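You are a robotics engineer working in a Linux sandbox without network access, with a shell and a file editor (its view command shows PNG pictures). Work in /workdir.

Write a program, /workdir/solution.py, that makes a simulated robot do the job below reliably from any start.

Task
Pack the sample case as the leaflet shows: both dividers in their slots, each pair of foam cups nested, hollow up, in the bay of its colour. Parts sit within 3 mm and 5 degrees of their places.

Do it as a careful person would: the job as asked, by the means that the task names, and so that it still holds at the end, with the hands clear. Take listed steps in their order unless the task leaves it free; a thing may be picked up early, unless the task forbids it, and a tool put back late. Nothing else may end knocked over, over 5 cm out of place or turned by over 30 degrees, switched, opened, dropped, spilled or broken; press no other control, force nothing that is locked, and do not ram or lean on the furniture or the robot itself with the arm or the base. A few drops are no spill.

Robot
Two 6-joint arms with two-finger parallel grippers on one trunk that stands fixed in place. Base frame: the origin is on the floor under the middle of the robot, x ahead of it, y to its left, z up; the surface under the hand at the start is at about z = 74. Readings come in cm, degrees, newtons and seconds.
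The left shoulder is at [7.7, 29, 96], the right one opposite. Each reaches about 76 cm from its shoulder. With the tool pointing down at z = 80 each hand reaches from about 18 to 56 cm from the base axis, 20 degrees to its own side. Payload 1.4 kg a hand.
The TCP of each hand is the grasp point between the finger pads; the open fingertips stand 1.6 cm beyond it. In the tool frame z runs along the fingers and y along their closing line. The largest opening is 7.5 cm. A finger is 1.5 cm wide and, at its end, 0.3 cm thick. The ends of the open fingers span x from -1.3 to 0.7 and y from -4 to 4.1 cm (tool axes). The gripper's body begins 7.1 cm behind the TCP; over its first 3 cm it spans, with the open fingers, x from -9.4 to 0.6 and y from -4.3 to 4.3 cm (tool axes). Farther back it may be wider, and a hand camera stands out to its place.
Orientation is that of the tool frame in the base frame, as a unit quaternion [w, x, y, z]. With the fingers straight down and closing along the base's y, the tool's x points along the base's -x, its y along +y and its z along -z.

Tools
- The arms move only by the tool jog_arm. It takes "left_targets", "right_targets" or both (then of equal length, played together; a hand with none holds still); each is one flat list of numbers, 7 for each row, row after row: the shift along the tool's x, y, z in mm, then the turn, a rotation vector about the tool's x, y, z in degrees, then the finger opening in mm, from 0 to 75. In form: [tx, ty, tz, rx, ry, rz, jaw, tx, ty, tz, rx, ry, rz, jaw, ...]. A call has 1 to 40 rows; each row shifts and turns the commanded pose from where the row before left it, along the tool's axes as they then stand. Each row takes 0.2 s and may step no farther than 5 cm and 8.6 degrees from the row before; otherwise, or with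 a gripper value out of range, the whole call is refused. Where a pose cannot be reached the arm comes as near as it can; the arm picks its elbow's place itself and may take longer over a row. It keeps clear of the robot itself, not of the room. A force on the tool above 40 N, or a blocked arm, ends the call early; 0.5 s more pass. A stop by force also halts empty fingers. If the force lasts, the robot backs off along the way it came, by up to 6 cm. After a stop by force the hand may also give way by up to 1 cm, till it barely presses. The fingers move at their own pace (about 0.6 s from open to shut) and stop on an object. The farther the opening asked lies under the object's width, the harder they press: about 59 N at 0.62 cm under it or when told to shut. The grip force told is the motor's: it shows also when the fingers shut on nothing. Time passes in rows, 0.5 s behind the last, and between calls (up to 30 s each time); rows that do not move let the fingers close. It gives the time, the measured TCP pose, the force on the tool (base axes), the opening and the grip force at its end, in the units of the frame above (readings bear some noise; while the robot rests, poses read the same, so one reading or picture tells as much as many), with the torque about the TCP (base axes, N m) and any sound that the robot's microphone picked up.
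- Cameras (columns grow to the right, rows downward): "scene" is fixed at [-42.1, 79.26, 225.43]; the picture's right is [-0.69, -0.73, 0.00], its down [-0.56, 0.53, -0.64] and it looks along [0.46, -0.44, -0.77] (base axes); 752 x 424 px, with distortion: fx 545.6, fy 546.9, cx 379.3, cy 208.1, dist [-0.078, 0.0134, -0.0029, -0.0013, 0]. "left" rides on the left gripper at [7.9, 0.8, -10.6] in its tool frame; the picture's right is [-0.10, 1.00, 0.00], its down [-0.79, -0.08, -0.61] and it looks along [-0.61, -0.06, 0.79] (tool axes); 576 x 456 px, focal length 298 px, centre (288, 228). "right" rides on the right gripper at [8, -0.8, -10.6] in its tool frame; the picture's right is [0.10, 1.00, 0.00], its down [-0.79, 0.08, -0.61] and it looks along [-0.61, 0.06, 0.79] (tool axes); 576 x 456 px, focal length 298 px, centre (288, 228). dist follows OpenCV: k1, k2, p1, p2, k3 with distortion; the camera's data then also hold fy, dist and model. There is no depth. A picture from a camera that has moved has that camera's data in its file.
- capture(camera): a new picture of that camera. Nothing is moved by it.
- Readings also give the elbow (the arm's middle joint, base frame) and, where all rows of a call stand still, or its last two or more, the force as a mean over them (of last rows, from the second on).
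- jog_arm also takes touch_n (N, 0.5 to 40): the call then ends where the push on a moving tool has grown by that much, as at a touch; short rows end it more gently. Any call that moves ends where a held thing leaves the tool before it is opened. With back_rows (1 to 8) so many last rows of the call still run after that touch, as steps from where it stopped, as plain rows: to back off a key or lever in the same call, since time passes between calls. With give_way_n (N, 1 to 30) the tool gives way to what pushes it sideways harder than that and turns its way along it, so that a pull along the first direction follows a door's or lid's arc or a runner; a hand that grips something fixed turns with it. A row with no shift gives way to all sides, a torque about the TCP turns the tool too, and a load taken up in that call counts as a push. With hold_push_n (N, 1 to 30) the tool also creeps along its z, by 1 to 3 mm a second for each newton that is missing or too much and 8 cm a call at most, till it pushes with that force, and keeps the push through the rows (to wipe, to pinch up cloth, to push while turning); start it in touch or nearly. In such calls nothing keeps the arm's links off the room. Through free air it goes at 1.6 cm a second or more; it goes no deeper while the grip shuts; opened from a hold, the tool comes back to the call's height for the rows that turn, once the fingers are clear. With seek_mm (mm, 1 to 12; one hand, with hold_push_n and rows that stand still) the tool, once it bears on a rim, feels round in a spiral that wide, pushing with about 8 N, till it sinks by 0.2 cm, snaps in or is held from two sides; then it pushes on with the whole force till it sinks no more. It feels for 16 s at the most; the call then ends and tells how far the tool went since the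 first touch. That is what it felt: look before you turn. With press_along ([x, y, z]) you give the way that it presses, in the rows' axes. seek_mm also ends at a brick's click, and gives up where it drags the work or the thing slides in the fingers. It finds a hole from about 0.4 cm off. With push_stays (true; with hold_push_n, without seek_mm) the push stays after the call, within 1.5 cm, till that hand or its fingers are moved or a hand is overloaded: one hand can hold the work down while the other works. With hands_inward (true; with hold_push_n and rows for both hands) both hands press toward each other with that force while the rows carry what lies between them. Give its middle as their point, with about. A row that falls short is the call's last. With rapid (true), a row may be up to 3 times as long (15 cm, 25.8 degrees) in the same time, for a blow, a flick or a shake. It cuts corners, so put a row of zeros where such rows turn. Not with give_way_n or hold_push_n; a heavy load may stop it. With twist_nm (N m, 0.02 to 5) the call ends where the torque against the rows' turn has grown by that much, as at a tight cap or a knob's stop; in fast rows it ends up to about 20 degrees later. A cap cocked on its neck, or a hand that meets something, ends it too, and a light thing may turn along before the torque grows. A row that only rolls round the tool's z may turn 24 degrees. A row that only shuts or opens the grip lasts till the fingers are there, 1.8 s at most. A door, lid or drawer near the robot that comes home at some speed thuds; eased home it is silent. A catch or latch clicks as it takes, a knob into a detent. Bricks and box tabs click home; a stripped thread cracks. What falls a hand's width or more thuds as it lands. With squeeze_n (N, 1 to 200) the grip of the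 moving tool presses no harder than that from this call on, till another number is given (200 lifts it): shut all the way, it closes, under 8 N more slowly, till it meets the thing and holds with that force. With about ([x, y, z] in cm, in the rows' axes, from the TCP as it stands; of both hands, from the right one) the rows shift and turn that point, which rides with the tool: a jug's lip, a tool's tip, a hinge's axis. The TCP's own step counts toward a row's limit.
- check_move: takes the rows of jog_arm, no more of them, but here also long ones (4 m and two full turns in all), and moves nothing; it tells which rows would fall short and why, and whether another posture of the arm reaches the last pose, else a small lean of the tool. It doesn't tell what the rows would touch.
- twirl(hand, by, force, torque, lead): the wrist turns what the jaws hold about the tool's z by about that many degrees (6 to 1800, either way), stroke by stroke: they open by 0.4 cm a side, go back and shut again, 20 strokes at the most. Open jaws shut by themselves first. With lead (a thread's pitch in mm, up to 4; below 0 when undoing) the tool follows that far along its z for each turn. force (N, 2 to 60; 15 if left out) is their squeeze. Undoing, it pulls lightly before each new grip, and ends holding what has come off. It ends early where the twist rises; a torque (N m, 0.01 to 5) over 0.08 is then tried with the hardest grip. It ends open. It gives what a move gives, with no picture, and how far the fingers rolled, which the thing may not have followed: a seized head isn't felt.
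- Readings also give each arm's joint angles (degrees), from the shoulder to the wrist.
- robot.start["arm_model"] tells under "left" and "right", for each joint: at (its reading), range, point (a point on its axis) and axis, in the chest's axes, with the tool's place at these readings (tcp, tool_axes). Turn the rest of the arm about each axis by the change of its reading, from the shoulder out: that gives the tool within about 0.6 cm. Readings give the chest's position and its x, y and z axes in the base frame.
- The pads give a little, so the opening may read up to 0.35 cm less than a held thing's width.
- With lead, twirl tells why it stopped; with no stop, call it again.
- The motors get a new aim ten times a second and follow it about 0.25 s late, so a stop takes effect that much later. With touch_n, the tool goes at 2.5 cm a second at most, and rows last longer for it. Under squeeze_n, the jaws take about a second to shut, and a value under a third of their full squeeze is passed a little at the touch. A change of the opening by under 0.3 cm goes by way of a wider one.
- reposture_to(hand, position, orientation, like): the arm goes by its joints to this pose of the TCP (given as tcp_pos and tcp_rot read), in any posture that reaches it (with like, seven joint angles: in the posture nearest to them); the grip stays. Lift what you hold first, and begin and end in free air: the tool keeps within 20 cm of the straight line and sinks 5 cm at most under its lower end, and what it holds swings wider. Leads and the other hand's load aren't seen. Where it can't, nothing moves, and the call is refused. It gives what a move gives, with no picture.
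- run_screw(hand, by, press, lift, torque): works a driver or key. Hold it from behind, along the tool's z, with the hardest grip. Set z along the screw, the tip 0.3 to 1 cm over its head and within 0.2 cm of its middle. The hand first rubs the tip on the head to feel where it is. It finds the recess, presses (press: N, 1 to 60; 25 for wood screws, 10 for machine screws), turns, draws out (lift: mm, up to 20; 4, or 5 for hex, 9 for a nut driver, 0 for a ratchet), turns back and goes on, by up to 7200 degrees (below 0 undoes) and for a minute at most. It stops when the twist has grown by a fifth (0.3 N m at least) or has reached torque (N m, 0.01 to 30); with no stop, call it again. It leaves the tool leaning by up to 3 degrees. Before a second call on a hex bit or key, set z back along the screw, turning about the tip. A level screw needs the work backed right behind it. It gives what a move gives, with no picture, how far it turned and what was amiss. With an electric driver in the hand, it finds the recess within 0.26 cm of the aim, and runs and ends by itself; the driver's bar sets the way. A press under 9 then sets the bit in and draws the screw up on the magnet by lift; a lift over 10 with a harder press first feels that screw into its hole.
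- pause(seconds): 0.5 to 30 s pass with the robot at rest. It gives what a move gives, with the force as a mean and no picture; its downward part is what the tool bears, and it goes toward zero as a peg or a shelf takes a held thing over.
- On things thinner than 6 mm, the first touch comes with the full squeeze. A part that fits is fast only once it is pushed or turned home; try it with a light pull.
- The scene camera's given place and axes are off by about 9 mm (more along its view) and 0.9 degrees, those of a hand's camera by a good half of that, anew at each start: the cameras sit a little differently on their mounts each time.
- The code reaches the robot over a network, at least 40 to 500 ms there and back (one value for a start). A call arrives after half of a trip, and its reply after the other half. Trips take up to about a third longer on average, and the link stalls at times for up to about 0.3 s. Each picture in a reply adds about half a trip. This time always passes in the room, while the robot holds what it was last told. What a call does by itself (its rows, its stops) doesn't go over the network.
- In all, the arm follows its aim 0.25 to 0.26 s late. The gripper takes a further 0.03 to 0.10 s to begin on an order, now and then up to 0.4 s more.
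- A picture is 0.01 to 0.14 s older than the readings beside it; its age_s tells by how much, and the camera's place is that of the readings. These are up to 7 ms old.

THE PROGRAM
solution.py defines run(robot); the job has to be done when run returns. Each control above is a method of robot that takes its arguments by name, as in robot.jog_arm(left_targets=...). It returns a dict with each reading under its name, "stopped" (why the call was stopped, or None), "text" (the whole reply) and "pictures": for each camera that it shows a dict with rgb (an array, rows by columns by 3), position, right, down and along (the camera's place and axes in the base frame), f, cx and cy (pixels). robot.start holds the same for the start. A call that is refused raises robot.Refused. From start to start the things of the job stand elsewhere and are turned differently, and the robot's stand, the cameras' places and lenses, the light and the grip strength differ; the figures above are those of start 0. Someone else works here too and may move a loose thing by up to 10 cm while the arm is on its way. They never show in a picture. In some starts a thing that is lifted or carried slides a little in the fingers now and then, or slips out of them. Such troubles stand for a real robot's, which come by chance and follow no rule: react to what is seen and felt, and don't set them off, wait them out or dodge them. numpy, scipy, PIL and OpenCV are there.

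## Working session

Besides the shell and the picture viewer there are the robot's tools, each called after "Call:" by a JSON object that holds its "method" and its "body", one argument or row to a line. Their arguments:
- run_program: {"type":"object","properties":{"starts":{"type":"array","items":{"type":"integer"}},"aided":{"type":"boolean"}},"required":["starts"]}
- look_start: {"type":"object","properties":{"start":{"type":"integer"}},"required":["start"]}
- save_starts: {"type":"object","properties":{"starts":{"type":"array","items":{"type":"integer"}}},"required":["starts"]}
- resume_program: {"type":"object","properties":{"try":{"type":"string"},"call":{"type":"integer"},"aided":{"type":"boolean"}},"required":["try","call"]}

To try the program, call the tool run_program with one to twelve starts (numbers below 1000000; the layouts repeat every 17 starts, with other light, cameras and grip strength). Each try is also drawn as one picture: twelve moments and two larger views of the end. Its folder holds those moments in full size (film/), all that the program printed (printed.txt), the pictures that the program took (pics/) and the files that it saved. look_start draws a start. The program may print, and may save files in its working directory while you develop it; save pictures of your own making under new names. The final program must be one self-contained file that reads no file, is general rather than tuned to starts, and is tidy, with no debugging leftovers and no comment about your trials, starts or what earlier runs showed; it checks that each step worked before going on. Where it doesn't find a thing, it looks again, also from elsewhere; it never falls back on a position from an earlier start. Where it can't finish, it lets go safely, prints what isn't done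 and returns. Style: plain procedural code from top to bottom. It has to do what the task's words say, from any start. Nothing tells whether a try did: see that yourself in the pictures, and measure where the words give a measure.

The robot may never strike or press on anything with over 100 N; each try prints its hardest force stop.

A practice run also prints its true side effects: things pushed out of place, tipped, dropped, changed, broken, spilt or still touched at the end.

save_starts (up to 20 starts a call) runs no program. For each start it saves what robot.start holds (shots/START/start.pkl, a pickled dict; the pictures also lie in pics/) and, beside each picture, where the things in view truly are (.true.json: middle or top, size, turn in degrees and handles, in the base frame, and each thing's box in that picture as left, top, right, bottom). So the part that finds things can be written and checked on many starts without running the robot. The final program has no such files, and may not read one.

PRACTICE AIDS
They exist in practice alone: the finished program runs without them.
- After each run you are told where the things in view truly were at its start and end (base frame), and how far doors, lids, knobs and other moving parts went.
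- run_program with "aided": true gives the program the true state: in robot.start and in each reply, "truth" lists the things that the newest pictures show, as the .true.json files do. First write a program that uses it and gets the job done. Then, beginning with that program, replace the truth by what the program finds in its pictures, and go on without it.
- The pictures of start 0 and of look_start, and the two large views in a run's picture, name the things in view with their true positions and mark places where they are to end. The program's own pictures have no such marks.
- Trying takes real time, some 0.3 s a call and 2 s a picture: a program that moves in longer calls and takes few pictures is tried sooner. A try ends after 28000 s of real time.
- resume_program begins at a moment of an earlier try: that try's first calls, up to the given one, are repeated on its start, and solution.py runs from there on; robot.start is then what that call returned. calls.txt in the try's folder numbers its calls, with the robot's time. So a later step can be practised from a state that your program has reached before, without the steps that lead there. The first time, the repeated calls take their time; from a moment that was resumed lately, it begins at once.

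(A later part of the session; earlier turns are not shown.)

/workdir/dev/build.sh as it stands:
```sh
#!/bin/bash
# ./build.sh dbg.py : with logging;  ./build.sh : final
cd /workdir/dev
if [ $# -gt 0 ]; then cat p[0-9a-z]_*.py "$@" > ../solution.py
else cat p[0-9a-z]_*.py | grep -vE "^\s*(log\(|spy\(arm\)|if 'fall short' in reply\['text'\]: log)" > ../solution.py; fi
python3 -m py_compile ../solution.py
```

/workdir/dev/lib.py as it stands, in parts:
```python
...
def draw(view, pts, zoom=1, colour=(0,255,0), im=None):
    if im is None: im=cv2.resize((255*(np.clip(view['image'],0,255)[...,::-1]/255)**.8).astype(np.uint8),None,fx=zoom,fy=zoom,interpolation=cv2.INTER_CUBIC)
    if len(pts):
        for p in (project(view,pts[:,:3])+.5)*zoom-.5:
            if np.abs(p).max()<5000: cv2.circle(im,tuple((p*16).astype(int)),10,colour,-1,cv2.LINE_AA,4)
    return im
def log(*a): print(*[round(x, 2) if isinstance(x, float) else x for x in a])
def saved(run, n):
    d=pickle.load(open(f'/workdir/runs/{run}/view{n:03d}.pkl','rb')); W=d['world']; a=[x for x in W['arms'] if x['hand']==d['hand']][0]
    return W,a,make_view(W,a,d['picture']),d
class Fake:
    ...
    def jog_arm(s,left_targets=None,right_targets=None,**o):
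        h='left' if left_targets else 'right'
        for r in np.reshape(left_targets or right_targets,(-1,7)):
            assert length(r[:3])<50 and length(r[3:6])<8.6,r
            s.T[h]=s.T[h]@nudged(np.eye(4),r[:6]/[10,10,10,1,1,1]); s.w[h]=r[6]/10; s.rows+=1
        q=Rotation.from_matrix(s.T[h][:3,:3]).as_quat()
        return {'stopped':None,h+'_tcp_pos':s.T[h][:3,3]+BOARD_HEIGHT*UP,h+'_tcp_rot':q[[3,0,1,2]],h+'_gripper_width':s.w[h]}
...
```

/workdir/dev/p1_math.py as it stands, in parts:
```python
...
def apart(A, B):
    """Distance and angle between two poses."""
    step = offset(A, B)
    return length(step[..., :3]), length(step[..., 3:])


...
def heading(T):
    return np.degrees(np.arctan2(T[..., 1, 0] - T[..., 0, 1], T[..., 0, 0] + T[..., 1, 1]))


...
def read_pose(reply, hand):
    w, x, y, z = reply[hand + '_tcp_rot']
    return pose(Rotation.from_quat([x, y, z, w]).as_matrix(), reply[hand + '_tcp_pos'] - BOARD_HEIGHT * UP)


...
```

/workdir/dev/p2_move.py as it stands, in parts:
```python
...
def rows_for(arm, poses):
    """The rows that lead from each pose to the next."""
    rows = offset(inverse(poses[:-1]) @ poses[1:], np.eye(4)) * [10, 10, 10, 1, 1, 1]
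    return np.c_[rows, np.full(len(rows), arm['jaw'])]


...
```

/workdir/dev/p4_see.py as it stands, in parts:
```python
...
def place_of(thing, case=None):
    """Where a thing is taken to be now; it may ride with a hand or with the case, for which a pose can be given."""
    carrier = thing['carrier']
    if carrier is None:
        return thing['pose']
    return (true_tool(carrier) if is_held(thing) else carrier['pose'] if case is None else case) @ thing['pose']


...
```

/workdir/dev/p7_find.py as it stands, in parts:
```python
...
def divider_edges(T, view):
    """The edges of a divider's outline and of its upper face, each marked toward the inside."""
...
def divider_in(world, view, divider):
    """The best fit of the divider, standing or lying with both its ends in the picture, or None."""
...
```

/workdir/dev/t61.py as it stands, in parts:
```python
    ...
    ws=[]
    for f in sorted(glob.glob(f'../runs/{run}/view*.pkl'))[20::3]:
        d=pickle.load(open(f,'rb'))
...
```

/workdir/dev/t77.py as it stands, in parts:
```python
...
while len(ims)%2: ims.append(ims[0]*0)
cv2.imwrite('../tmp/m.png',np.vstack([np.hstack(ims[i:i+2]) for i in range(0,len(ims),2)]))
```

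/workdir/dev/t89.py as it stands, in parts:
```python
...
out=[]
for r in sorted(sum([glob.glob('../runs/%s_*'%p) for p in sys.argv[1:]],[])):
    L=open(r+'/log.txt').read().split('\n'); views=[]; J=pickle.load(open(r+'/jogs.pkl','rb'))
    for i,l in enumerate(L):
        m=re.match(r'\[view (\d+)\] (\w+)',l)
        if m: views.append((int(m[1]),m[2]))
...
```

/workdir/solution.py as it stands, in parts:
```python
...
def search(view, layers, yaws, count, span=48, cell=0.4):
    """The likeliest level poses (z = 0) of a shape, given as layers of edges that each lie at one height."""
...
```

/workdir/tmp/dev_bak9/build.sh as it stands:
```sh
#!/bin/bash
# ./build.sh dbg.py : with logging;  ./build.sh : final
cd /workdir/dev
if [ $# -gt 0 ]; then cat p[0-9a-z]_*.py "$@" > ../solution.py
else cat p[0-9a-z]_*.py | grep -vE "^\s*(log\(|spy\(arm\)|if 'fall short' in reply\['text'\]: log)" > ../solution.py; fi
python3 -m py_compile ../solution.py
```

Call:
{"method": "run_program", "body": {
  "starts": [132,133,134,135,136,137,138,139,140,141,142,143],
  "aided": true
}}

```text
start 132: the program ran to its end; ended at 269 s after 165 calls; force stops 0; side effects: none; picture: runs/027_start132/film.png
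truly, at the start (base frame, cm): slotted divider middle [31.2, 5.5, 77.0], turned -90.0 degrees; slotted divider middle [27.7, 5.5, 77.0], turned -90.0 degrees; foam cup middle [49.0, 25.5, 76.6], turned -90.0 degrees; foam cup middle [35.0, -14.5, 76.6], turned -10.0 degrees; foam cup middle [54.8, -35.6, 76.6], turned 102.0 degrees; foam cup middle [29.4, 38.4, 76.6], turned 85.0 degrees; foam cup middle [49.0, -14.5, 76.6], turned 4.0 degrees; foam cup middle [35.0, 25.5, 76.6], turned 84.0 degrees; foam cup middle [54.1, 44.7, 76.6], turned -24.0 degrees; foam cup middle [39.8, -29.1, 76.6], turned -102.0 degrees; sample case board middle [42.0, 5.5, 75.1], turned -90.0 degrees; sample case middle [46.0, 5.5, 77.3], turned -90.0 degrees
truly, at the end (base frame, cm): slotted divider middle [46.0, 5.6, 77.4], turned -90.0 degrees; slotted divider middle [40.7, 9.4, 78.1], turned -77.0 degrees; foam cup middle [49.0, 25.5, 76.6], turned -90.0 degrees; foam cup middle [35.0, -14.5, 76.6], turned -10.0 degrees; foam cup middle [54.8, -35.6, 76.6], turned 102.0 degrees; foam cup middle [29.4, 38.4, 76.6], turned 85.0 degrees; foam cup middle [49.0, -14.5, 76.6], turned 4.0 degrees; foam cup middle [35.0, 25.5, 76.6], turned 84.0 degrees; foam cup middle [54.1, 44.7, 76.6], turned -24.0 degrees; foam cup middle [39.8, -29.1, 76.6], turned -102.0 degrees; sample case board middle [42.0, 5.5, 75.1], turned -90.0 degrees; sample case middle [46.0, 5.5, 77.3], turned -90.0 degrees; sample case leaflet middle [75.9, 6.9, 87.3], turned -101.0 degrees
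Trouble: an arm did not get where it was sent (the held thing left the tool)

start 133: the program ran to its end; ended at 362 s after 188 calls; force stops 0; side effects: none; picture: runs/027_start133/film.png
truly, at the start (base frame, cm): slotted divider middle [21.2, 5.5, 77.0], turned -90.0 degrees; slotted divider middle [17.7, 5.5, 77.0], turned -90.0 degrees; foam cup middle [41.0, 25.5, 76.6], turned 150.0 degrees; foam cup middle [25.0, -14.5, 76.6], turned -10.0 degrees; foam cup middle [47.4, -33.4, 76.6], turned -78.0 degrees; foam cup middle [21.1, 48.2, 76.6], turned 12.0 degrees; foam cup middle [41.1, -17.1, 76.6], turned 96.0 degrees; foam cup middle [25.0, 25.5, 76.6], turned 84.0 degrees; foam cup middle [42.2, 41.6, 76.6], turned -37.0 degrees; foam cup middle [21.5, -32.5, 76.6], turned 135.0 degrees; sample case middle [36.0, 5.5, 77.3], turned -90.0 degrees; sample case board middle [32.0, 5.5, 75.1], turned -90.0 degrees; sample case leaflet middle [64.0, -3.2, 87.3], turned -80.0 degrees
truly, at the end (base frame, cm): slotted divider middle [36.0, 5.6, 77.4], turned -90.0 degrees; slotted divider middle [22.3, 5.1, 76.2], turned -90.0 degrees; foam cup middle [41.0, 25.5, 76.6], turned 150.0 degrees; foam cup middle [25.0, -14.5, 76.6], turned -10.0 degrees; foam cup middle [47.4, -33.4, 76.6], turned -78.0 degrees; foam cup middle [21.1, 48.2, 76.6], turned 12.0 degrees; foam cup middle [41.1, -17.1, 76.6], turned 96.0 degrees; foam cup middle [25.0, 25.5, 76.6], turned 84.0 degrees; foam cup middle [42.2, 41.6, 76.6], turned -37.0 degrees; foam cup middle [21.5, -32.5, 76.6], turned 135.0 degrees; sample case middle [36.0, 5.5, 77.3], turned -90.0 degrees; sample case board middle [32.0, 5.5, 75.1], turned -90.0 degrees; sample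 case leaflet middle [64.0, -3.2, 87.3], turned -80.0 degrees
Trouble: the blue divider does not go into its slots
Trouble: an arm did not get where it was sent (the held thing left the tool)

start 134: the program ran to its end; ended at 204 s after 101 calls; force stops 0; side effects: none; picture: runs/027_start134/film.png
truly, at the start (base frame, cm): slotted divider middle [26.2, 5.5, 77.0], turned -90.0 degrees; slotted divider middle [22.7, 5.5, 77.0], turned -90.0 degrees; foam cup middle [49.9, 30.9, 76.6], turned 81.0 degrees; foam cup middle [30.0, -14.5, 76.6], turned -10.0 degrees; foam cup middle [46.0, -34.0, 76.6], turned -57.0 degrees; foam cup middle [22.6, 40.0, 76.6], turned 163.0 degrees; foam cup middle [44.0, -14.5, 76.6], turned 4.0 degrees; foam cup middle [32.7, 24.5, 76.6], turned -86.0 degrees; foam cup middle [48.0, 47.5, 76.6], turned 138.0 degrees; foam cup middle [26.6, -31.8, 76.6], turned -120.0 degrees; sample case middle [41.0, 5.5, 77.3], turned -90.0 degrees; sample case board middle [37.0, 5.5, 75.1], turned -90.0 degrees
truly, at the end (base frame, cm): slotted divider middle [36.5, 3.3, 77.9], turned -90.0 degrees; slotted divider middle [22.7, 5.5, 77.0], turned -90.0 degrees; foam cup middle [49.9, 30.9, 76.6], turned 81.0 degrees; foam cup middle [30.0, -14.5, 76.6], turned -10.0 degrees; foam cup middle [46.0, -34.0, 76.6], turned -57.0 degrees; foam cup middle [22.6, 40.0, 76.6], turned 163.0 degrees; foam cup middle [44.0, -14.5, 76.6], turned 4.0 degrees; foam cup middle [32.7, 24.5, 76.6], turned -86.0 degrees; foam cup middle [48.0, 47.5, 76.6], turned 138.0 degrees; foam cup middle [26.6, -31.8, 76.6], turned -120.0 degrees; sample case middle [41.0, 5.5, 77.3], turned -90.0 degrees; sample case board middle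 [37.0, 5.5, 75.1], turned -90.0 degrees; sample case leaflet middle [70.1, -4.9, 87.3], turned -97.0 degrees
Trouble: an arm did not get where it was sent (the held thing left the tool)

start 135: the program ran to its end; ended at 215 s after 101 calls; force stops 0; side effects: none; picture: runs/027_start135/film.png
truly, at the start (base frame, cm): slotted divider middle [31.2, 0.5, 77.0], turned -90.0 degrees; slotted divider middle [27.7, 0.5, 77.0], turned -90.0 degrees; foam cup middle [47.7, 19.8, 76.6], turned -169.0 degrees; foam cup middle [35.0, -19.5, 76.6], turned -10.0 degrees; foam cup middle [57.5, -35.5, 76.6], turned 35.0 degrees; foam cup middle [35.2, 36.6, 76.6], turned 34.0 degrees; foam cup middle [54.1, -18.5, 76.6], turned -81.0 degrees; foam cup middle [35.0, 20.5, 76.6], turned 84.0 degrees; foam cup middle [54.9, 37.6, 76.6], turned 16.0 degrees; foam cup middle [33.4, -42.3, 76.6], turned -33.0 degrees; sample case middle [46.0, 0.5, 77.3], turned -90.0 degrees; sample case board middle [42.0, 0.5, 75.1], turned -90.0 degrees
truly, at the end (base frame, cm): slotted divider middle [31.1, 0.4, 77.8], turned -90.0 degrees; slotted divider middle [27.7, 0.5, 77.0], turned -90.0 degrees; foam cup middle [47.7, 19.8, 76.6], turned -170.0 degrees; foam cup middle [35.0, -19.5, 76.6], turned -10.0 degrees; foam cup middle [57.5, -35.5, 76.6], turned 35.0 degrees; foam cup middle [35.2, 36.6, 76.6], turned 34.0 degrees; foam cup middle [54.1, -18.5, 76.6], turned -81.0 degrees; foam cup middle [35.0, 20.5, 76.6], turned 84.0 degrees; foam cup middle [54.9, 37.6, 76.6], turned 16.0 degrees; foam cup middle [33.4, -42.3, 76.6], turned -34.0 degrees; sample case middle [46.0, 0.5, 77.3], turned -90.0 degrees; sample case board middle [42.0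, 0.5, 75.1], turned -90.0 degrees; sample case leaflet middle [75.7, 1.4, 87.3], turned -93.0 degrees
Trouble: an arm did not get where it was sent (the held thing left the tool)

start 136: the program ran to its end; ended at 212 s after 98 calls; force stops 0; side effects: none; picture: runs/027_start136/film.png
truly, at the start (base frame, cm): slotted divider middle [31.2, -4.5, 77.0], turned -90.0 degrees; slotted divider middle [27.7, -4.5, 77.0], turned -90.0 degrees; foam cup middle [49.1, 20.0, 76.6], turned 113.0 degrees; foam cup middle [33.1, -23.6, 76.6], turned 96.0 degrees; foam cup middle [52.4, -46.6, 76.6], turned -177.0 degrees; foam cup middle [34.4, 39.7, 76.3], turned 89.0 degrees; foam cup middle [49.0, -24.5, 76.6], turned 4.0 degrees; foam cup middle [28.3, 22.9, 76.6], turned -103.0 degrees; foam cup middle [52.3, 36.9, 76.6], turned -85.0 degrees; foam cup middle [32.1, -38.7, 76.6], turned -110.0 degrees; sample case board middle [42.0, -4.5, 75.1], turned -90.0 degrees; sample case middle [46.0, -4.5, 77.3], turned -90.0 degrees
truly, at the end (base frame, cm): slotted divider middle [31.2, -4.7, 77.0], turned -90.0 degrees; slotted divider middle [27.7, -4.5, 77.0], turned -90.0 degrees; foam cup middle [49.1, 20.0, 76.6], turned 113.0 degrees; foam cup middle [33.1, -23.6, 76.6], turned 96.0 degrees; foam cup middle [52.4, -46.6, 76.6], turned -177.0 degrees; foam cup middle [34.4, 39.7, 76.3], turned 89.0 degrees; foam cup middle [49.0, -24.5, 76.6], turned 4.0 degrees; foam cup middle [28.3, 22.9, 76.6], turned -103.0 degrees; foam cup middle [52.3, 36.9, 76.6], turned -85.0 degrees; foam cup middle [32.1, -38.7, 76.6], turned -110.0 degrees; sample case board middle [42.0, -4.5, 75.1], turned -90.0 degrees; sample case middle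 [46.0, -4.5, 77.3], turned -90.0 degrees; sample case leaflet middle [75.1, -13.5, 87.3], turned -87.0 degrees
Trouble: an arm did not get where it was sent (the held thing left the tool)

start 137: the program ran to its end; ended at 260 s after 167 calls; force stops 0; side effects: none; picture: runs/027_start137/film.png
truly, at the start (base frame, cm): slotted divider middle [26.2, -9.5, 77.0], turned -90.0 degrees; slotted divider middle [22.7, -9.5, 77.0], turned -90.0 degrees; foam cup middle [44.0, 10.5, 76.6], turned -90.0 degrees; foam cup middle [28.8, -36.2, 76.6], turned -57.0 degrees; foam cup middle [47.6, -47.2, 76.6], turned -154.0 degrees; foam cup middle [28.2, 25.6, 76.6], turned -144.0 degrees; foam cup middle [44.0, -29.5, 76.6], turned 4.0 degrees; foam cup middle [30.0, 10.5, 76.6], turned 84.0 degrees; foam cup middle [47.2, 29.9, 76.6], turned -157.0 degrees; foam cup middle [28.6, -53.6, 76.3], turned 158.0 degrees; sample case board middle [37.0, -9.5, 75.1], turned -90.0 degrees; sample case middle [41.0, -9.5, 77.3], turned -90.0 degrees; sample case leaflet middle [70.0, -16.1, 87.3], turned -86.0 degrees
truly, at the end (base frame, cm): slotted divider middle [41.1, -9.5, 77.4], turned -90.0 degrees; slotted divider middle [22.7, -9.6, 77.0], turned -90.0 degrees; foam cup middle [44.0, 10.5, 76.6], turned -90.0 degrees; foam cup middle [28.8, -36.2, 76.6], turned -56.0 degrees; foam cup middle [47.6, -47.2, 76.6], turned -154.0 degrees; foam cup middle [28.2, 25.6, 76.6], turned -144.0 degrees; foam cup middle [44.0, -29.5, 76.6], turned 4.0 degrees; foam cup middle [30.0, 10.5, 76.6], turned 84.0 degrees; foam cup middle [47.2, 29.9, 76.6], turned -157.0 degrees; foam cup middle [28.6, -53.6, 76.3], turned 158.0 degrees; sample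 case board middle [37.0, -9.5, 75.1], turned -90.0 degrees; sample case middle [41.0, -9.5, 77.3], turned -90.0 degrees; sample case leaflet middle [70.0, -16.1, 87.3], turned -86.0 degrees
Trouble: an arm did not get where it was sent (the held thing left the tool)

start 138: the program ran to its end; ended at 178 s after 99 calls; force stops 0; side effects: none; picture: runs/027_start138/film.png
truly, at the start (base frame, cm): slotted divider middle [26.2, 10.5, 77.0], turned -90.0 degrees; slotted divider middle [22.7, 10.5, 77.0], turned -90.0 degrees; foam cup middle [44.0, 30.5, 76.6], turned -90.0 degrees; foam cup middle [30.0, -9.5, 76.6], turned -10.0 degrees; foam cup middle [48.8, -28.0, 76.6], turned 171.0 degrees; foam cup middle [26.3, 47.9, 76.6], turned 20.0 degrees; foam cup middle [50.1, -14.9, 76.6], turned -172.0 degrees; foam cup middle [28.3, 32.9, 76.6], turned 156.0 degrees; foam cup middle [47.4, 46.6, 76.6], turned -155.0 degrees; foam cup middle [28.7, -31.9, 76.6], turned -169.0 degrees; sample case middle [41.0, 10.5, 77.3], turned -90.0 degrees; sample case board middle [37.0, 10.5, 75.1], turned -90.0 degrees; sample case leaflet middle [70.1, 3.4, 87.3], turned -83.0 degrees
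truly, at the end (base frame, cm): slotted divider middle [27.9, 10.6, 77.0], turned -89.0 degrees; slotted divider middle [22.7, 10.5, 77.0], turned -90.0 degrees; foam cup middle [44.0, 30.5, 76.6], turned -90.0 degrees; foam cup middle [30.0, -9.5, 76.6], turned -10.0 degrees; foam cup middle [48.8, -28.0, 76.6], turned 171.0 degrees; foam cup middle [26.3, 47.9, 76.6], turned 20.0 degrees; foam cup middle [50.1, -14.9, 76.6], turned -172.0 degrees; foam cup middle [28.3, 32.9, 76.6], turned 156.0 degrees; foam cup middle [47.4, 46.6, 76.6], turned -155.0 degrees; foam cup middle [28.7, -31.9, 76.6], turned -169.0 degrees; sample case middle [41.0, 10.5, 77.3], turned -90.0 degrees; sample case board middle [37.0, 10.5, 75.1], turned -90.0 degrees; sample case leaflet middle [70.1, 3.4, 87.3], turned -83.0 degrees
Trouble: an arm did not get where it was sent (the held thing left the tool)

start 139: the program ran to its end; ended at 305 s after 156 calls; force stops 0; side effects: none; picture: runs/027_start139/film.png
truly, at the start (base frame, cm): slotted divider middle [36.2, 10.5, 77.0], turned -90.0 degrees; slotted divider middle [32.7, 10.5, 77.0], turned -90.0 degrees; foam cup middle [54.0, 30.5, 76.6], turned -90.0 degrees; foam cup middle [40.0, -9.5, 76.6], turned -10.0 degrees; foam cup middle [56.7, -31.5, 76.6], turned 46.0 degrees; foam cup middle [35.0, 50.1, 76.6], turned -153.0 degrees; foam cup middle [54.0, -9.5, 76.6], turned 4.0 degrees; foam cup middle [40.0, 30.5, 76.6], turned 84.0 degrees; foam cup middle [50.8, 52.6, 76.6], turned -84.0 degrees; foam cup middle [40.4, -27.6, 76.6], turned 89.0 degrees; sample case board middle [47.0, 10.5, 75.1], turned -90.0 degrees; sample case middle [51.0, 10.5, 77.3], turned -90.0 degrees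; sample case leaflet middle [75.7, 21.0, 87.3], turned -89.0 degrees
truly, at the end (base frame, cm): slotted divider middle [51.1, 10.5, 77.4], turned -90.0 degrees; slotted divider middle [42.1, 13.9, 78.9], turned -47.0 degrees; foam cup middle [54.0, 30.5, 76.6], turned -90.0 degrees; foam cup middle [40.0, -9.5, 76.6], turned -10.0 degrees; foam cup middle [56.7, -31.5, 76.6], turned 46.0 degrees; foam cup middle [35.0, 50.1, 76.6], turned -153.0 degrees; foam cup middle [54.0, -9.5, 76.6], turned 4.0 degrees; foam cup middle [40.0, 30.5, 76.6], turned 84.0 degrees; foam cup middle [50.8, 52.6, 76.6], turned -84.0 degrees; foam cup middle [40.4, -27.6, 76.6], turned 89.0 degrees; sample case board middle [47.0, 10.5, 75.1], turned -90.0 degrees; sample case middle [51.0, 10.5, 77.3], turned -90.0 degrees; sample case leaflet middle [75.7, 21.0, 87.3], turned -89.0 degrees
Trouble: an arm did not get where it was sent (the held thing left the tool)

start 140: the program ran to its end; ended at 258 s after 154 calls; force stops 0; side effects: none; picture: runs/027_start140/film.png
truly, at the start (base frame, cm): slotted divider middle [31.2, 5.5, 77.0], turned -90.0 degrees; slotted divider middle [27.7, 5.5, 77.0], turned -90.0 degrees; foam cup middle [49.0, 25.5, 76.6], turned -90.0 degrees; foam cup middle [35.0, -14.5, 76.6], turned -10.0 degrees; foam cup middle [52.7, -29.7, 76.6], turned -120.0 degrees; foam cup middle [28.1, 41.4, 76.6], turned -78.0 degrees; foam cup middle [49.0, -14.5, 76.6], turned 4.0 degrees; foam cup middle [31.8, 28.8, 76.6], turned -2.0 degrees; foam cup middle [51.6, 38.3, 76.6], turned -160.0 degrees; foam cup middle [35.0, -28.0, 76.6], turned 131.0 degrees; sample case board middle [42.0, 5.5, 75.1], turned -90.0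 degrees; sample case middle [46.0, 5.5, 77.3], turned -90.0 degrees; sample case leaflet middle [70.3, 11.5, 87.3], turned -88.0 degrees
truly, at the end (base frame, cm): slotted divider middle [46.1, 5.6, 77.4], turned -90.0 degrees; slotted divider middle [24.5, 5.4, 74.6], turned -90.0 degrees; foam cup middle [49.0, 25.5, 76.6], turned -90.0 degrees; foam cup middle [35.0, -14.5, 76.6], turned -10.0 degrees; foam cup middle [52.7, -29.7, 76.6], turned -120.0 degrees; foam cup middle [28.1, 41.4, 76.6], turned -78.0 degrees; foam cup middle [49.0, -14.5, 76.6], turned 4.0 degrees; foam cup middle [31.8, 28.8, 76.6], turned -2.0 degrees; foam cup middle [51.6, 38.3, 76.6], turned -160.0 degrees; foam cup middle [35.0, -28.0, 76.6], turned 131.0 degrees; sample case board middle [42.0, 5.5, 75.1], turned -90.0 degrees; sample case middle [46.0, 5.5, 77.3], turned -90.0 degrees; sample case leaflet middle [70.3, 11.5, 87.3], turned -88.0 degrees
Trouble: an arm did not get where it was sent (the held thing left the tool)

start 141: the program ran to its end; ended at 523 s after 262 calls; force stops 0; side effects: none; picture: runs/027_start141/film.png
truly, at the start (base frame, cm): slotted divider middle [21.2, 5.5, 77.0], turned -90.0 degrees; slotted divider middle [17.7, 5.5, 77.0], turned -90.0 degrees; foam cup middle [39.0, 25.5, 76.6], turned -90.0 degrees; foam cup middle [25.0, -14.5, 76.6], turned -10.0 degrees; foam cup middle [42.1, -30.1, 76.6], turned 178.0 degrees; foam cup middle [22.8, 41.8, 76.6], turned -14.0 degrees; foam cup middle [39.7, -17.6, 76.6], turned 103.0 degrees; foam cup middle [25.0, 25.5, 76.6], turned 84.0 degrees; foam cup middle [46.4, 38.9, 76.6], turned 113.0 degrees; foam cup middle [20.3, -34.2, 76.6], turned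 -37.0 degrees; sample case middle [36.0, 5.5, 77.3], turned -90.0 degrees; sample case board middle [32.0, 5.5, 75.1], turned -90.0 degrees; sample case leaflet middle [61.7, -4.0, 87.3], turned -95.0 degrees
truly, at the end (base frame, cm): slotted divider middle [36.0, 5.5, 77.4], turned -90.0 degrees; slotted divider middle [20.4, 10.7, 76.4], turned -89.0 degrees; foam cup middle [39.0, 25.5, 76.6], turned -90.0 degrees; foam cup middle [25.0, -14.5, 76.6], turned -10.0 degrees; foam cup middle [42.1, -30.1, 76.6], turned 178.0 degrees; foam cup middle [22.8, 41.8, 76.6], turned -14.0 degrees; foam cup middle [39.7, -17.6, 76.6], turned 103.0 degrees; foam cup middle [25.3, 25.7, 76.6], turned 87.0 degrees; foam cup middle [46.4, 38.9, 76.6], turned 113.0 degrees; sample case leaflet middle [61.7, -4.0, 87.3], turned -95.0 degrees
Trouble: an arm did not get where it was sent (it is held back)
Trouble: an arm did not get where it was sent (the held thing left the tool)

start 142: the program ran to its end; ended at 186 s after 105 calls; force stops 0; side effects: none; picture: runs/027_start142/film.png
truly, at the start (base frame, cm): slotted divider middle [26.2, 0.5, 77.0], turned -90.0 degrees; slotted divider middle [22.7, 0.5, 77.0], turned -90.0 degrees; foam cup middle [44.8, 26.7, 76.6], turned -59.0 degrees; foam cup middle [30.0, -19.5, 76.6], turned -10.0 degrees; foam cup middle [48.9, -33.3, 76.6], turned 117.0 degrees; foam cup middle [24.0, 35.0, 76.6], turned 127.0 degrees; foam cup middle [44.0, -19.5, 76.6], turned 4.0 degrees; foam cup middle [30.0, 20.5, 76.6], turned 84.0 degrees; foam cup middle [41.0, 44.4, 76.4], turned 88.0 degrees; foam cup middle [30.2, -37.5, 76.6], turned 73.0 degrees; sample case middle [41.0, 0.5, 77.3],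 turned -90.0 degrees; sample case board middle [37.0, 0.5, 75.1], turned -90.0 degrees; sample case leaflet middle [69.6, -7.6, 87.3], turned -94.0 degrees
truly, at the end (base frame, cm): slotted divider middle [26.2, 0.2, 77.0], turned -90.0 degrees; slotted divider middle [22.7, 0.5, 77.0], turned -90.0 degrees; foam cup middle [44.8, 26.7, 76.6], turned -59.0 degrees; foam cup middle [30.0, -19.5, 76.6], turned -10.0 degrees; foam cup middle [48.9, -33.3, 76.6], turned 117.0 degrees; foam cup middle [24.0, 35.0, 76.6], turned 127.0 degrees; foam cup middle [44.0, -19.5, 76.6], turned 4.0 degrees; foam cup middle [30.0, 20.5, 76.6], turned 84.0 degrees; foam cup middle [41.0, 44.4, 76.4], turned 88.0 degrees; foam cup middle [30.2, -37.5, 76.6], turned 73.0 degrees; sample case middle [41.0, 0.5, 77.3], turned -90.0 degrees; sample case board middle [37.0, 0.5, 75.1], turned -90.0 degrees; sample case leaflet middle [69.6, -7.6, 87.3], turned -94.0 degrees
Trouble: an arm did not get where it was sent (the held thing left the tool)

start 143: the program ran to its end; ended at 184 s after 98 calls; force stops 0; side effects: none; picture: runs/027_start143/film.png
truly, at the start (base frame, cm): slotted divider middle [26.2, 5.5, 77.0], turned -90.0 degrees; slotted divider middle [22.7, 5.5, 77.0], turned -90.0 degrees; foam cup middle [45.2, 29.0, 76.6], turned -37.0 degrees; foam cup middle [30.0, -14.5, 76.6], turned -10.0 degrees; foam cup middle [48.4, -34.8, 76.6], turned 95.0 degrees; foam cup middle [28.7, 40.7, 76.6], turned 141.0 degrees; foam cup middle [47.2, -15.4, 76.6], turned -1.0 degrees; foam cup middle [30.0, 25.5, 76.6], turned 84.0 degrees; foam cup middle [48.7, 43.2, 76.6], turned 9.0 degrees; foam cup middle [22.4, -27.5, 76.6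], turned -173.0 degrees; sample case middle [41.0, 5.5, 77.3], turned -90.0 degrees; sample case board middle [37.0, 5.5, 75.1], turned -90.0 degrees; sample case leaflet middle [70.0, 3.6, 87.3], turned -79.0 degrees
truly, at the end (base frame, cm): slotted divider middle [34.7, 5.6, 75.3], turned -91.0 degrees; slotted divider middle [22.7, 5.5, 77.0], turned -90.0 degrees; foam cup middle [45.2, 29.0, 76.6], turned -37.0 degrees; foam cup middle [30.0, -14.5, 76.6], turned -10.0 degrees; foam cup middle [48.4, -34.8, 76.6], turned 95.0 degrees; foam cup middle [28.7, 40.7, 76.6], turned 141.0 degrees; foam cup middle [47.2, -15.4, 76.6], turned -1.0 degrees; foam cup middle [30.0, 25.5, 76.6], turned 84.0 degrees; foam cup middle [48.7, 43.2, 76.6], turned 9.0 degrees; foam cup middle [22.4, -27.5, 76.6], turned -173.0 degrees; sample case middle [41.0, 5.5, 77.3], turned -90.0 degrees; sample case board middle [37.0, 5.5, 75.1], turned -90.0 degrees; sample case leaflet middle [70.0, 3.6, 87.3], turned -79.0 degrees
Trouble: an arm did not get where it was sent (the held thing left the tool)
```

```bash
cd /workdir/dev; cp ../tmp/solution_024.py ../solution.py; cat > t90.py <<'EOF'
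from lib import *
import re
ims=[]
for r in sorted(glob.glob('../runs/%s_*'%sys.argv[1])):
    L=open(r+'/log.txt').read().split('\n'); i=[k for k,l in enumerate(L) if l.startswith('DROPPED')][0]
    n=int([re.match(r'\[view (\d+)\]',l)[1] for l in L[i:] if l.startswith('[view')][0])
    last=len(glob.glob(r+'/view*.pkl'))-1
    W,a,v,d=saved(r[8:],n)
    print(r[8:],L[i],n,last,[ (t['centre'],t['yaw'],t['tilt']) for t in d['truth'] if 'divider' in t['name']],[l.strip() for l in L[i:] if re.search('noticed (blue|yellow)',l)])
    im=np.ascontiguousarray(d['picture']['rgb'][:340,:,::-1]); im=cv2.resize(im,None,fx=.7,fy=.7,interpolation=cv2.INTER_AREA); cv2.putText(im,r[-3:],(5,20),0,.7,(0,255,0),2); ims.append(im)
while len(ims)%4: ims.append(0*ims[0])
cv2.imwrite('../tmp/m.png',np.vstack([np.hstack(ims[k:k+4]) for k in range(0,len(ims),4)]))
EOF
python3 t90.py 027
```

```text
027_start132 DROPPED yellow 20.5 [37.88  5.52 14.87] 144.58 42 43 [([46.0, 5.6, 77.4], -90.0, 0), ([40.7, 9.4, 78.1], -77.0, 87)] ['noticed yellow [39.97  9.64  3.38] 114.0 89.79']
027_start133 DROPPED yellow 8.76 [21.51  5.41  8.13] 90.45 48 50 [([36.0, 5.6, 77.4], -90.0, 0), ([22.3, 5.1, 76.2], -90.0, 125)] ['noticed yellow [22.77  5.13  0.65] 89.83 90.0']
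027_start134 DROPPED blue 22.65 [35.57  5.23 14.74] 89.55 23 25 [([36.5, 3.3, 77.9], -90.0, 90), ([22.7, 5.5, 77.0], -90.0, 0)] ['noticed blue [35.6   2.79  2.89] 78.7 89.8']
027_start135 DROPPED blue 13.26 [32.25  0.54 14.88] 89.82 24 25 [([31.1, 0.4, 77.8], -90.0, 7), ([27.7, 0.5, 77.0], -90.0, 0)] ['noticed blue [30.03  1.13  2.24] 90.22 0.0']
027_start136 DROPPED blue 13.93 [33.12 -5.91 14.72] 89.69 23 24 [([31.2, -4.7, 77.0], -90.0, 0), ([27.7, -4.5, 77.0], -90.0, 0)] ['noticed blue [31.51 -4.78  2.2 ] 89.66 0.01']
027_start137 DROPPED yellow 10.48 [22.83 -9.35 13.02] 90.03 44 46 [([41.1, -9.5, 77.4], -90.0, 0), ([22.7, -9.6, 77.0], -90.0, 0)] ['noticed yellow [22.74 -9.54  2.29] 89.87 0.0']
027_start138 DROPPED blue 15.07 [29.1  10.5  14.84] 90.55 24 25 [([27.9, 10.6, 77.0], -89.0, 0), ([22.7, 10.5, 77.0], -90.0, 0)] ['noticed blue [26.65 10.62  2.3 ] 90.49 0.01']
027_start139 DROPPED yellow 18.32 [41.03 10.33 14.86] 131.58 40 41 [([51.1, 10.5, 77.4], -90.0, 0), ([42.1, 13.9, 78.9], -47.0, 106)] ['noticed yellow [42.59 13.68  1.5 ] 144.11 89.98']
027_start140 DROPPED yellow 10.56 [28.47  5.31 12.79] 90.06 40 41 [([46.1, 5.6, 77.4], -90.0, 0), ([24.5, 5.4, 74.6], -90.0, 102)] ['noticed yellow [24.81  5.64 -1.45] 90.31 89.98']
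027_start141 DROPPED yellow 23.47 [23.65 12.92 15.04] 113.03 45 67 [([36.0, 5.5, 77.4], -90.0, 0), ([20.4, 10.7, 76.4], -89.0, 52)] []
027_start142 DROPPED blue 14.07 [26.16  0.17 15.09] 90.42 25 26 [([26.2, 0.2, 77.0], -90.0, 0), ([22.7, 0.5, 77.0], -90.0, 0)] ['noticed blue [24.95  0.05  2.32] 90.15 0.01']
027_start143 DROPPED blue 17.17 [33.03  5.82 14.82] 90.16 24 24 [([34.7, 5.6, 75.3], -91.0, 90), ([22.7, 5.5, 77.0], -90.0, 0)] ['noticed blue [34.42  5.92  0.57] 90.42 90.01']
```

View /workdir/tmp/m.png

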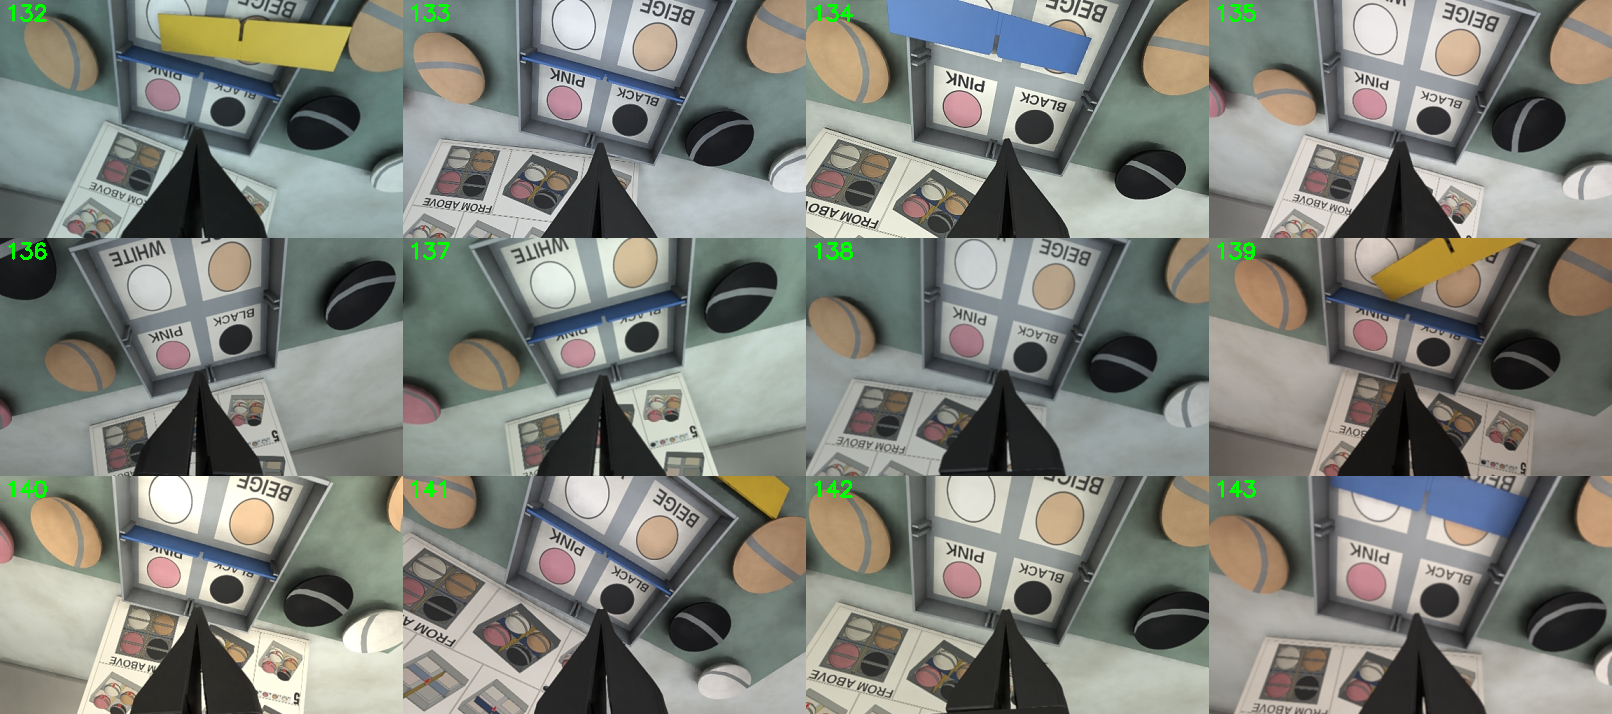

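```bash
cd /workdir/dev; cat > t91.py <<'EOF'
from lib import *
ims=[]
for r,n,k in (('027_start142',26,0),('027_start138',25,0),('027_start135',25,0)):
    W,a,v,d=saved(r,n); t=W['things'][k]; f=divider_in(W,v,t)
    print(r,d['who'],v['pose'][:3,3],f['pose'][:3,3],f['count'],f['share'],W['case']['pose'][:3,3])
    im=draw(v,divider_edges(f['pose'],v),1.4); ims.append(im[:420])
cv2.imwrite('../tmp/m.png',np.hstack(ims))
EOF
python3 t91.py
```

```text
027_start142 look_at<survey<next_step [26.22  0.73 32.42] [24.95  0.05  2.32] 92 0.9787234042553191 [40.01  0.43  0.04]
027_start138 look_at<survey<next_step [29.32 11.42 32.35] [26.65 10.62  2.3 ] 92 0.9787234042553191 [40.08 10.58  0.03]
027_start135 look_at<survey<next_step [31.77  1.8  30.79] [30.03  1.13  2.24] 91 0.9680851063829787 [45.52  0.78 -0.06]
```

View /workdir/tmp/m.png

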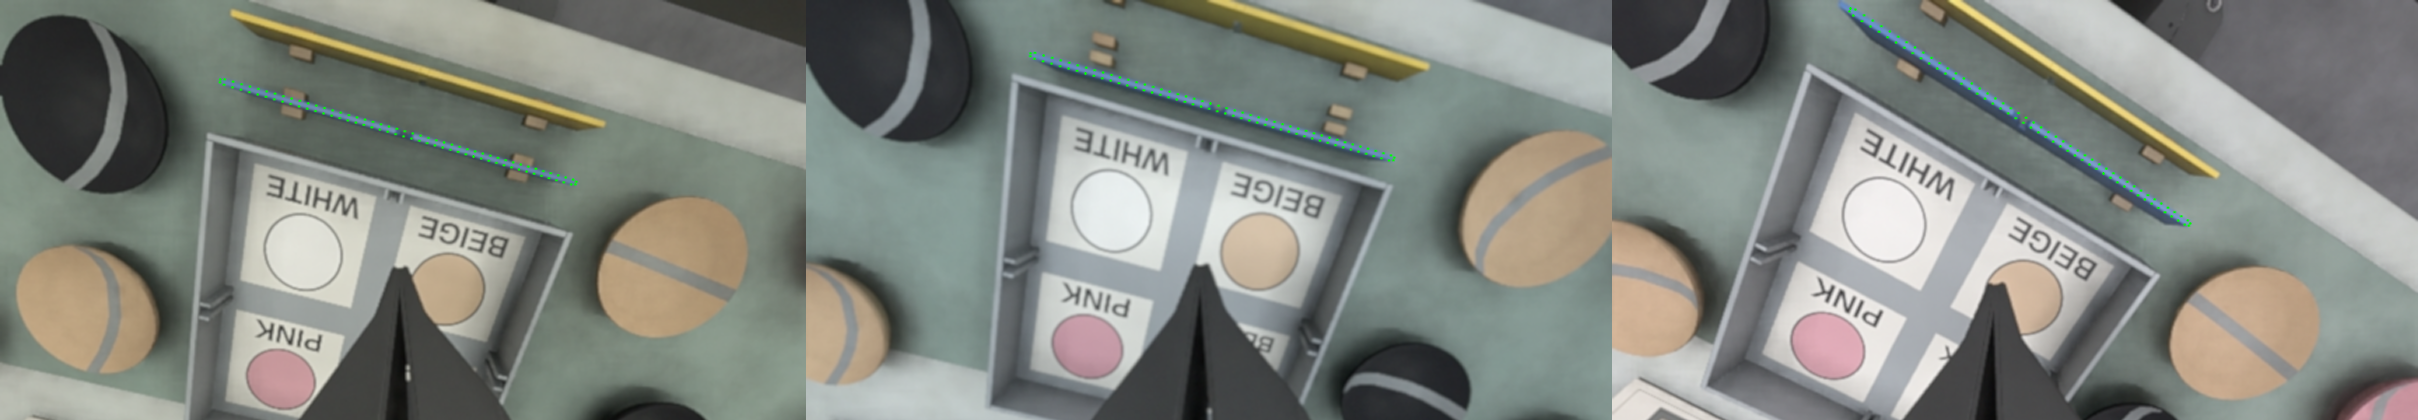

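```bash
cd /workdir/dev; cat > dropcup.py <<'EOF'


# practice only: let some cups fall, somewhere on their way
_DROP = dict(thing=None, left=3)
_play = play
def play(arm, poses, **options):
    thing = arm['thing']
    if 'rng' not in _DROP:
        _DROP['rng'] = np.random.default_rng(int(arm['robot'].start['pictures']['scene']['rgb'].sum()))
    if thing is None or thing['kind'] != 'cup':
        return _play(arm, poses, **options)
    if _DROP['thing'] is not thing:
        _DROP.update(thing=thing, gone=0.0, at=_DROP['rng'].uniform(4, 32) if _DROP['left'] and _DROP['rng'].random() < 0.4 else 1e9)
    gone = _DROP['gone'] + np.cumsum(apart(poses[1:], poses[:-1])[0])
    if gone[-1] < _DROP['at']:
        _DROP['gone'] = gone[-1]
        return _play(arm, poses, **options)
    k = int(np.argmax(gone >= _DROP['at'])) + 1
    rows = rows_for(arm, np.concatenate([poses[:k + 1], poses[[k] * 7]]))
    rows[k - 1:k + 2, 6] = 7
    reply = arm['robot'].jog_arm(**{arm['hand'] + '_targets': rows[-40:].ravel().tolist()})
    arm.update(read=read_pose(reply, arm['hand']), width=reply[arm['hand'] + '_gripper_width'])
    log('DROPPED', thing['name'], _DROP['at'], place_of(thing)[:3, 3], heading(place_of(thing)))
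    _DROP.update(at=1e9, left=_DROP['left'] - 1)
    return 'dropped %d' % _DROP['left']
EOF
./build.sh dbg.py dropcup.py
```

```text
(no output)
```

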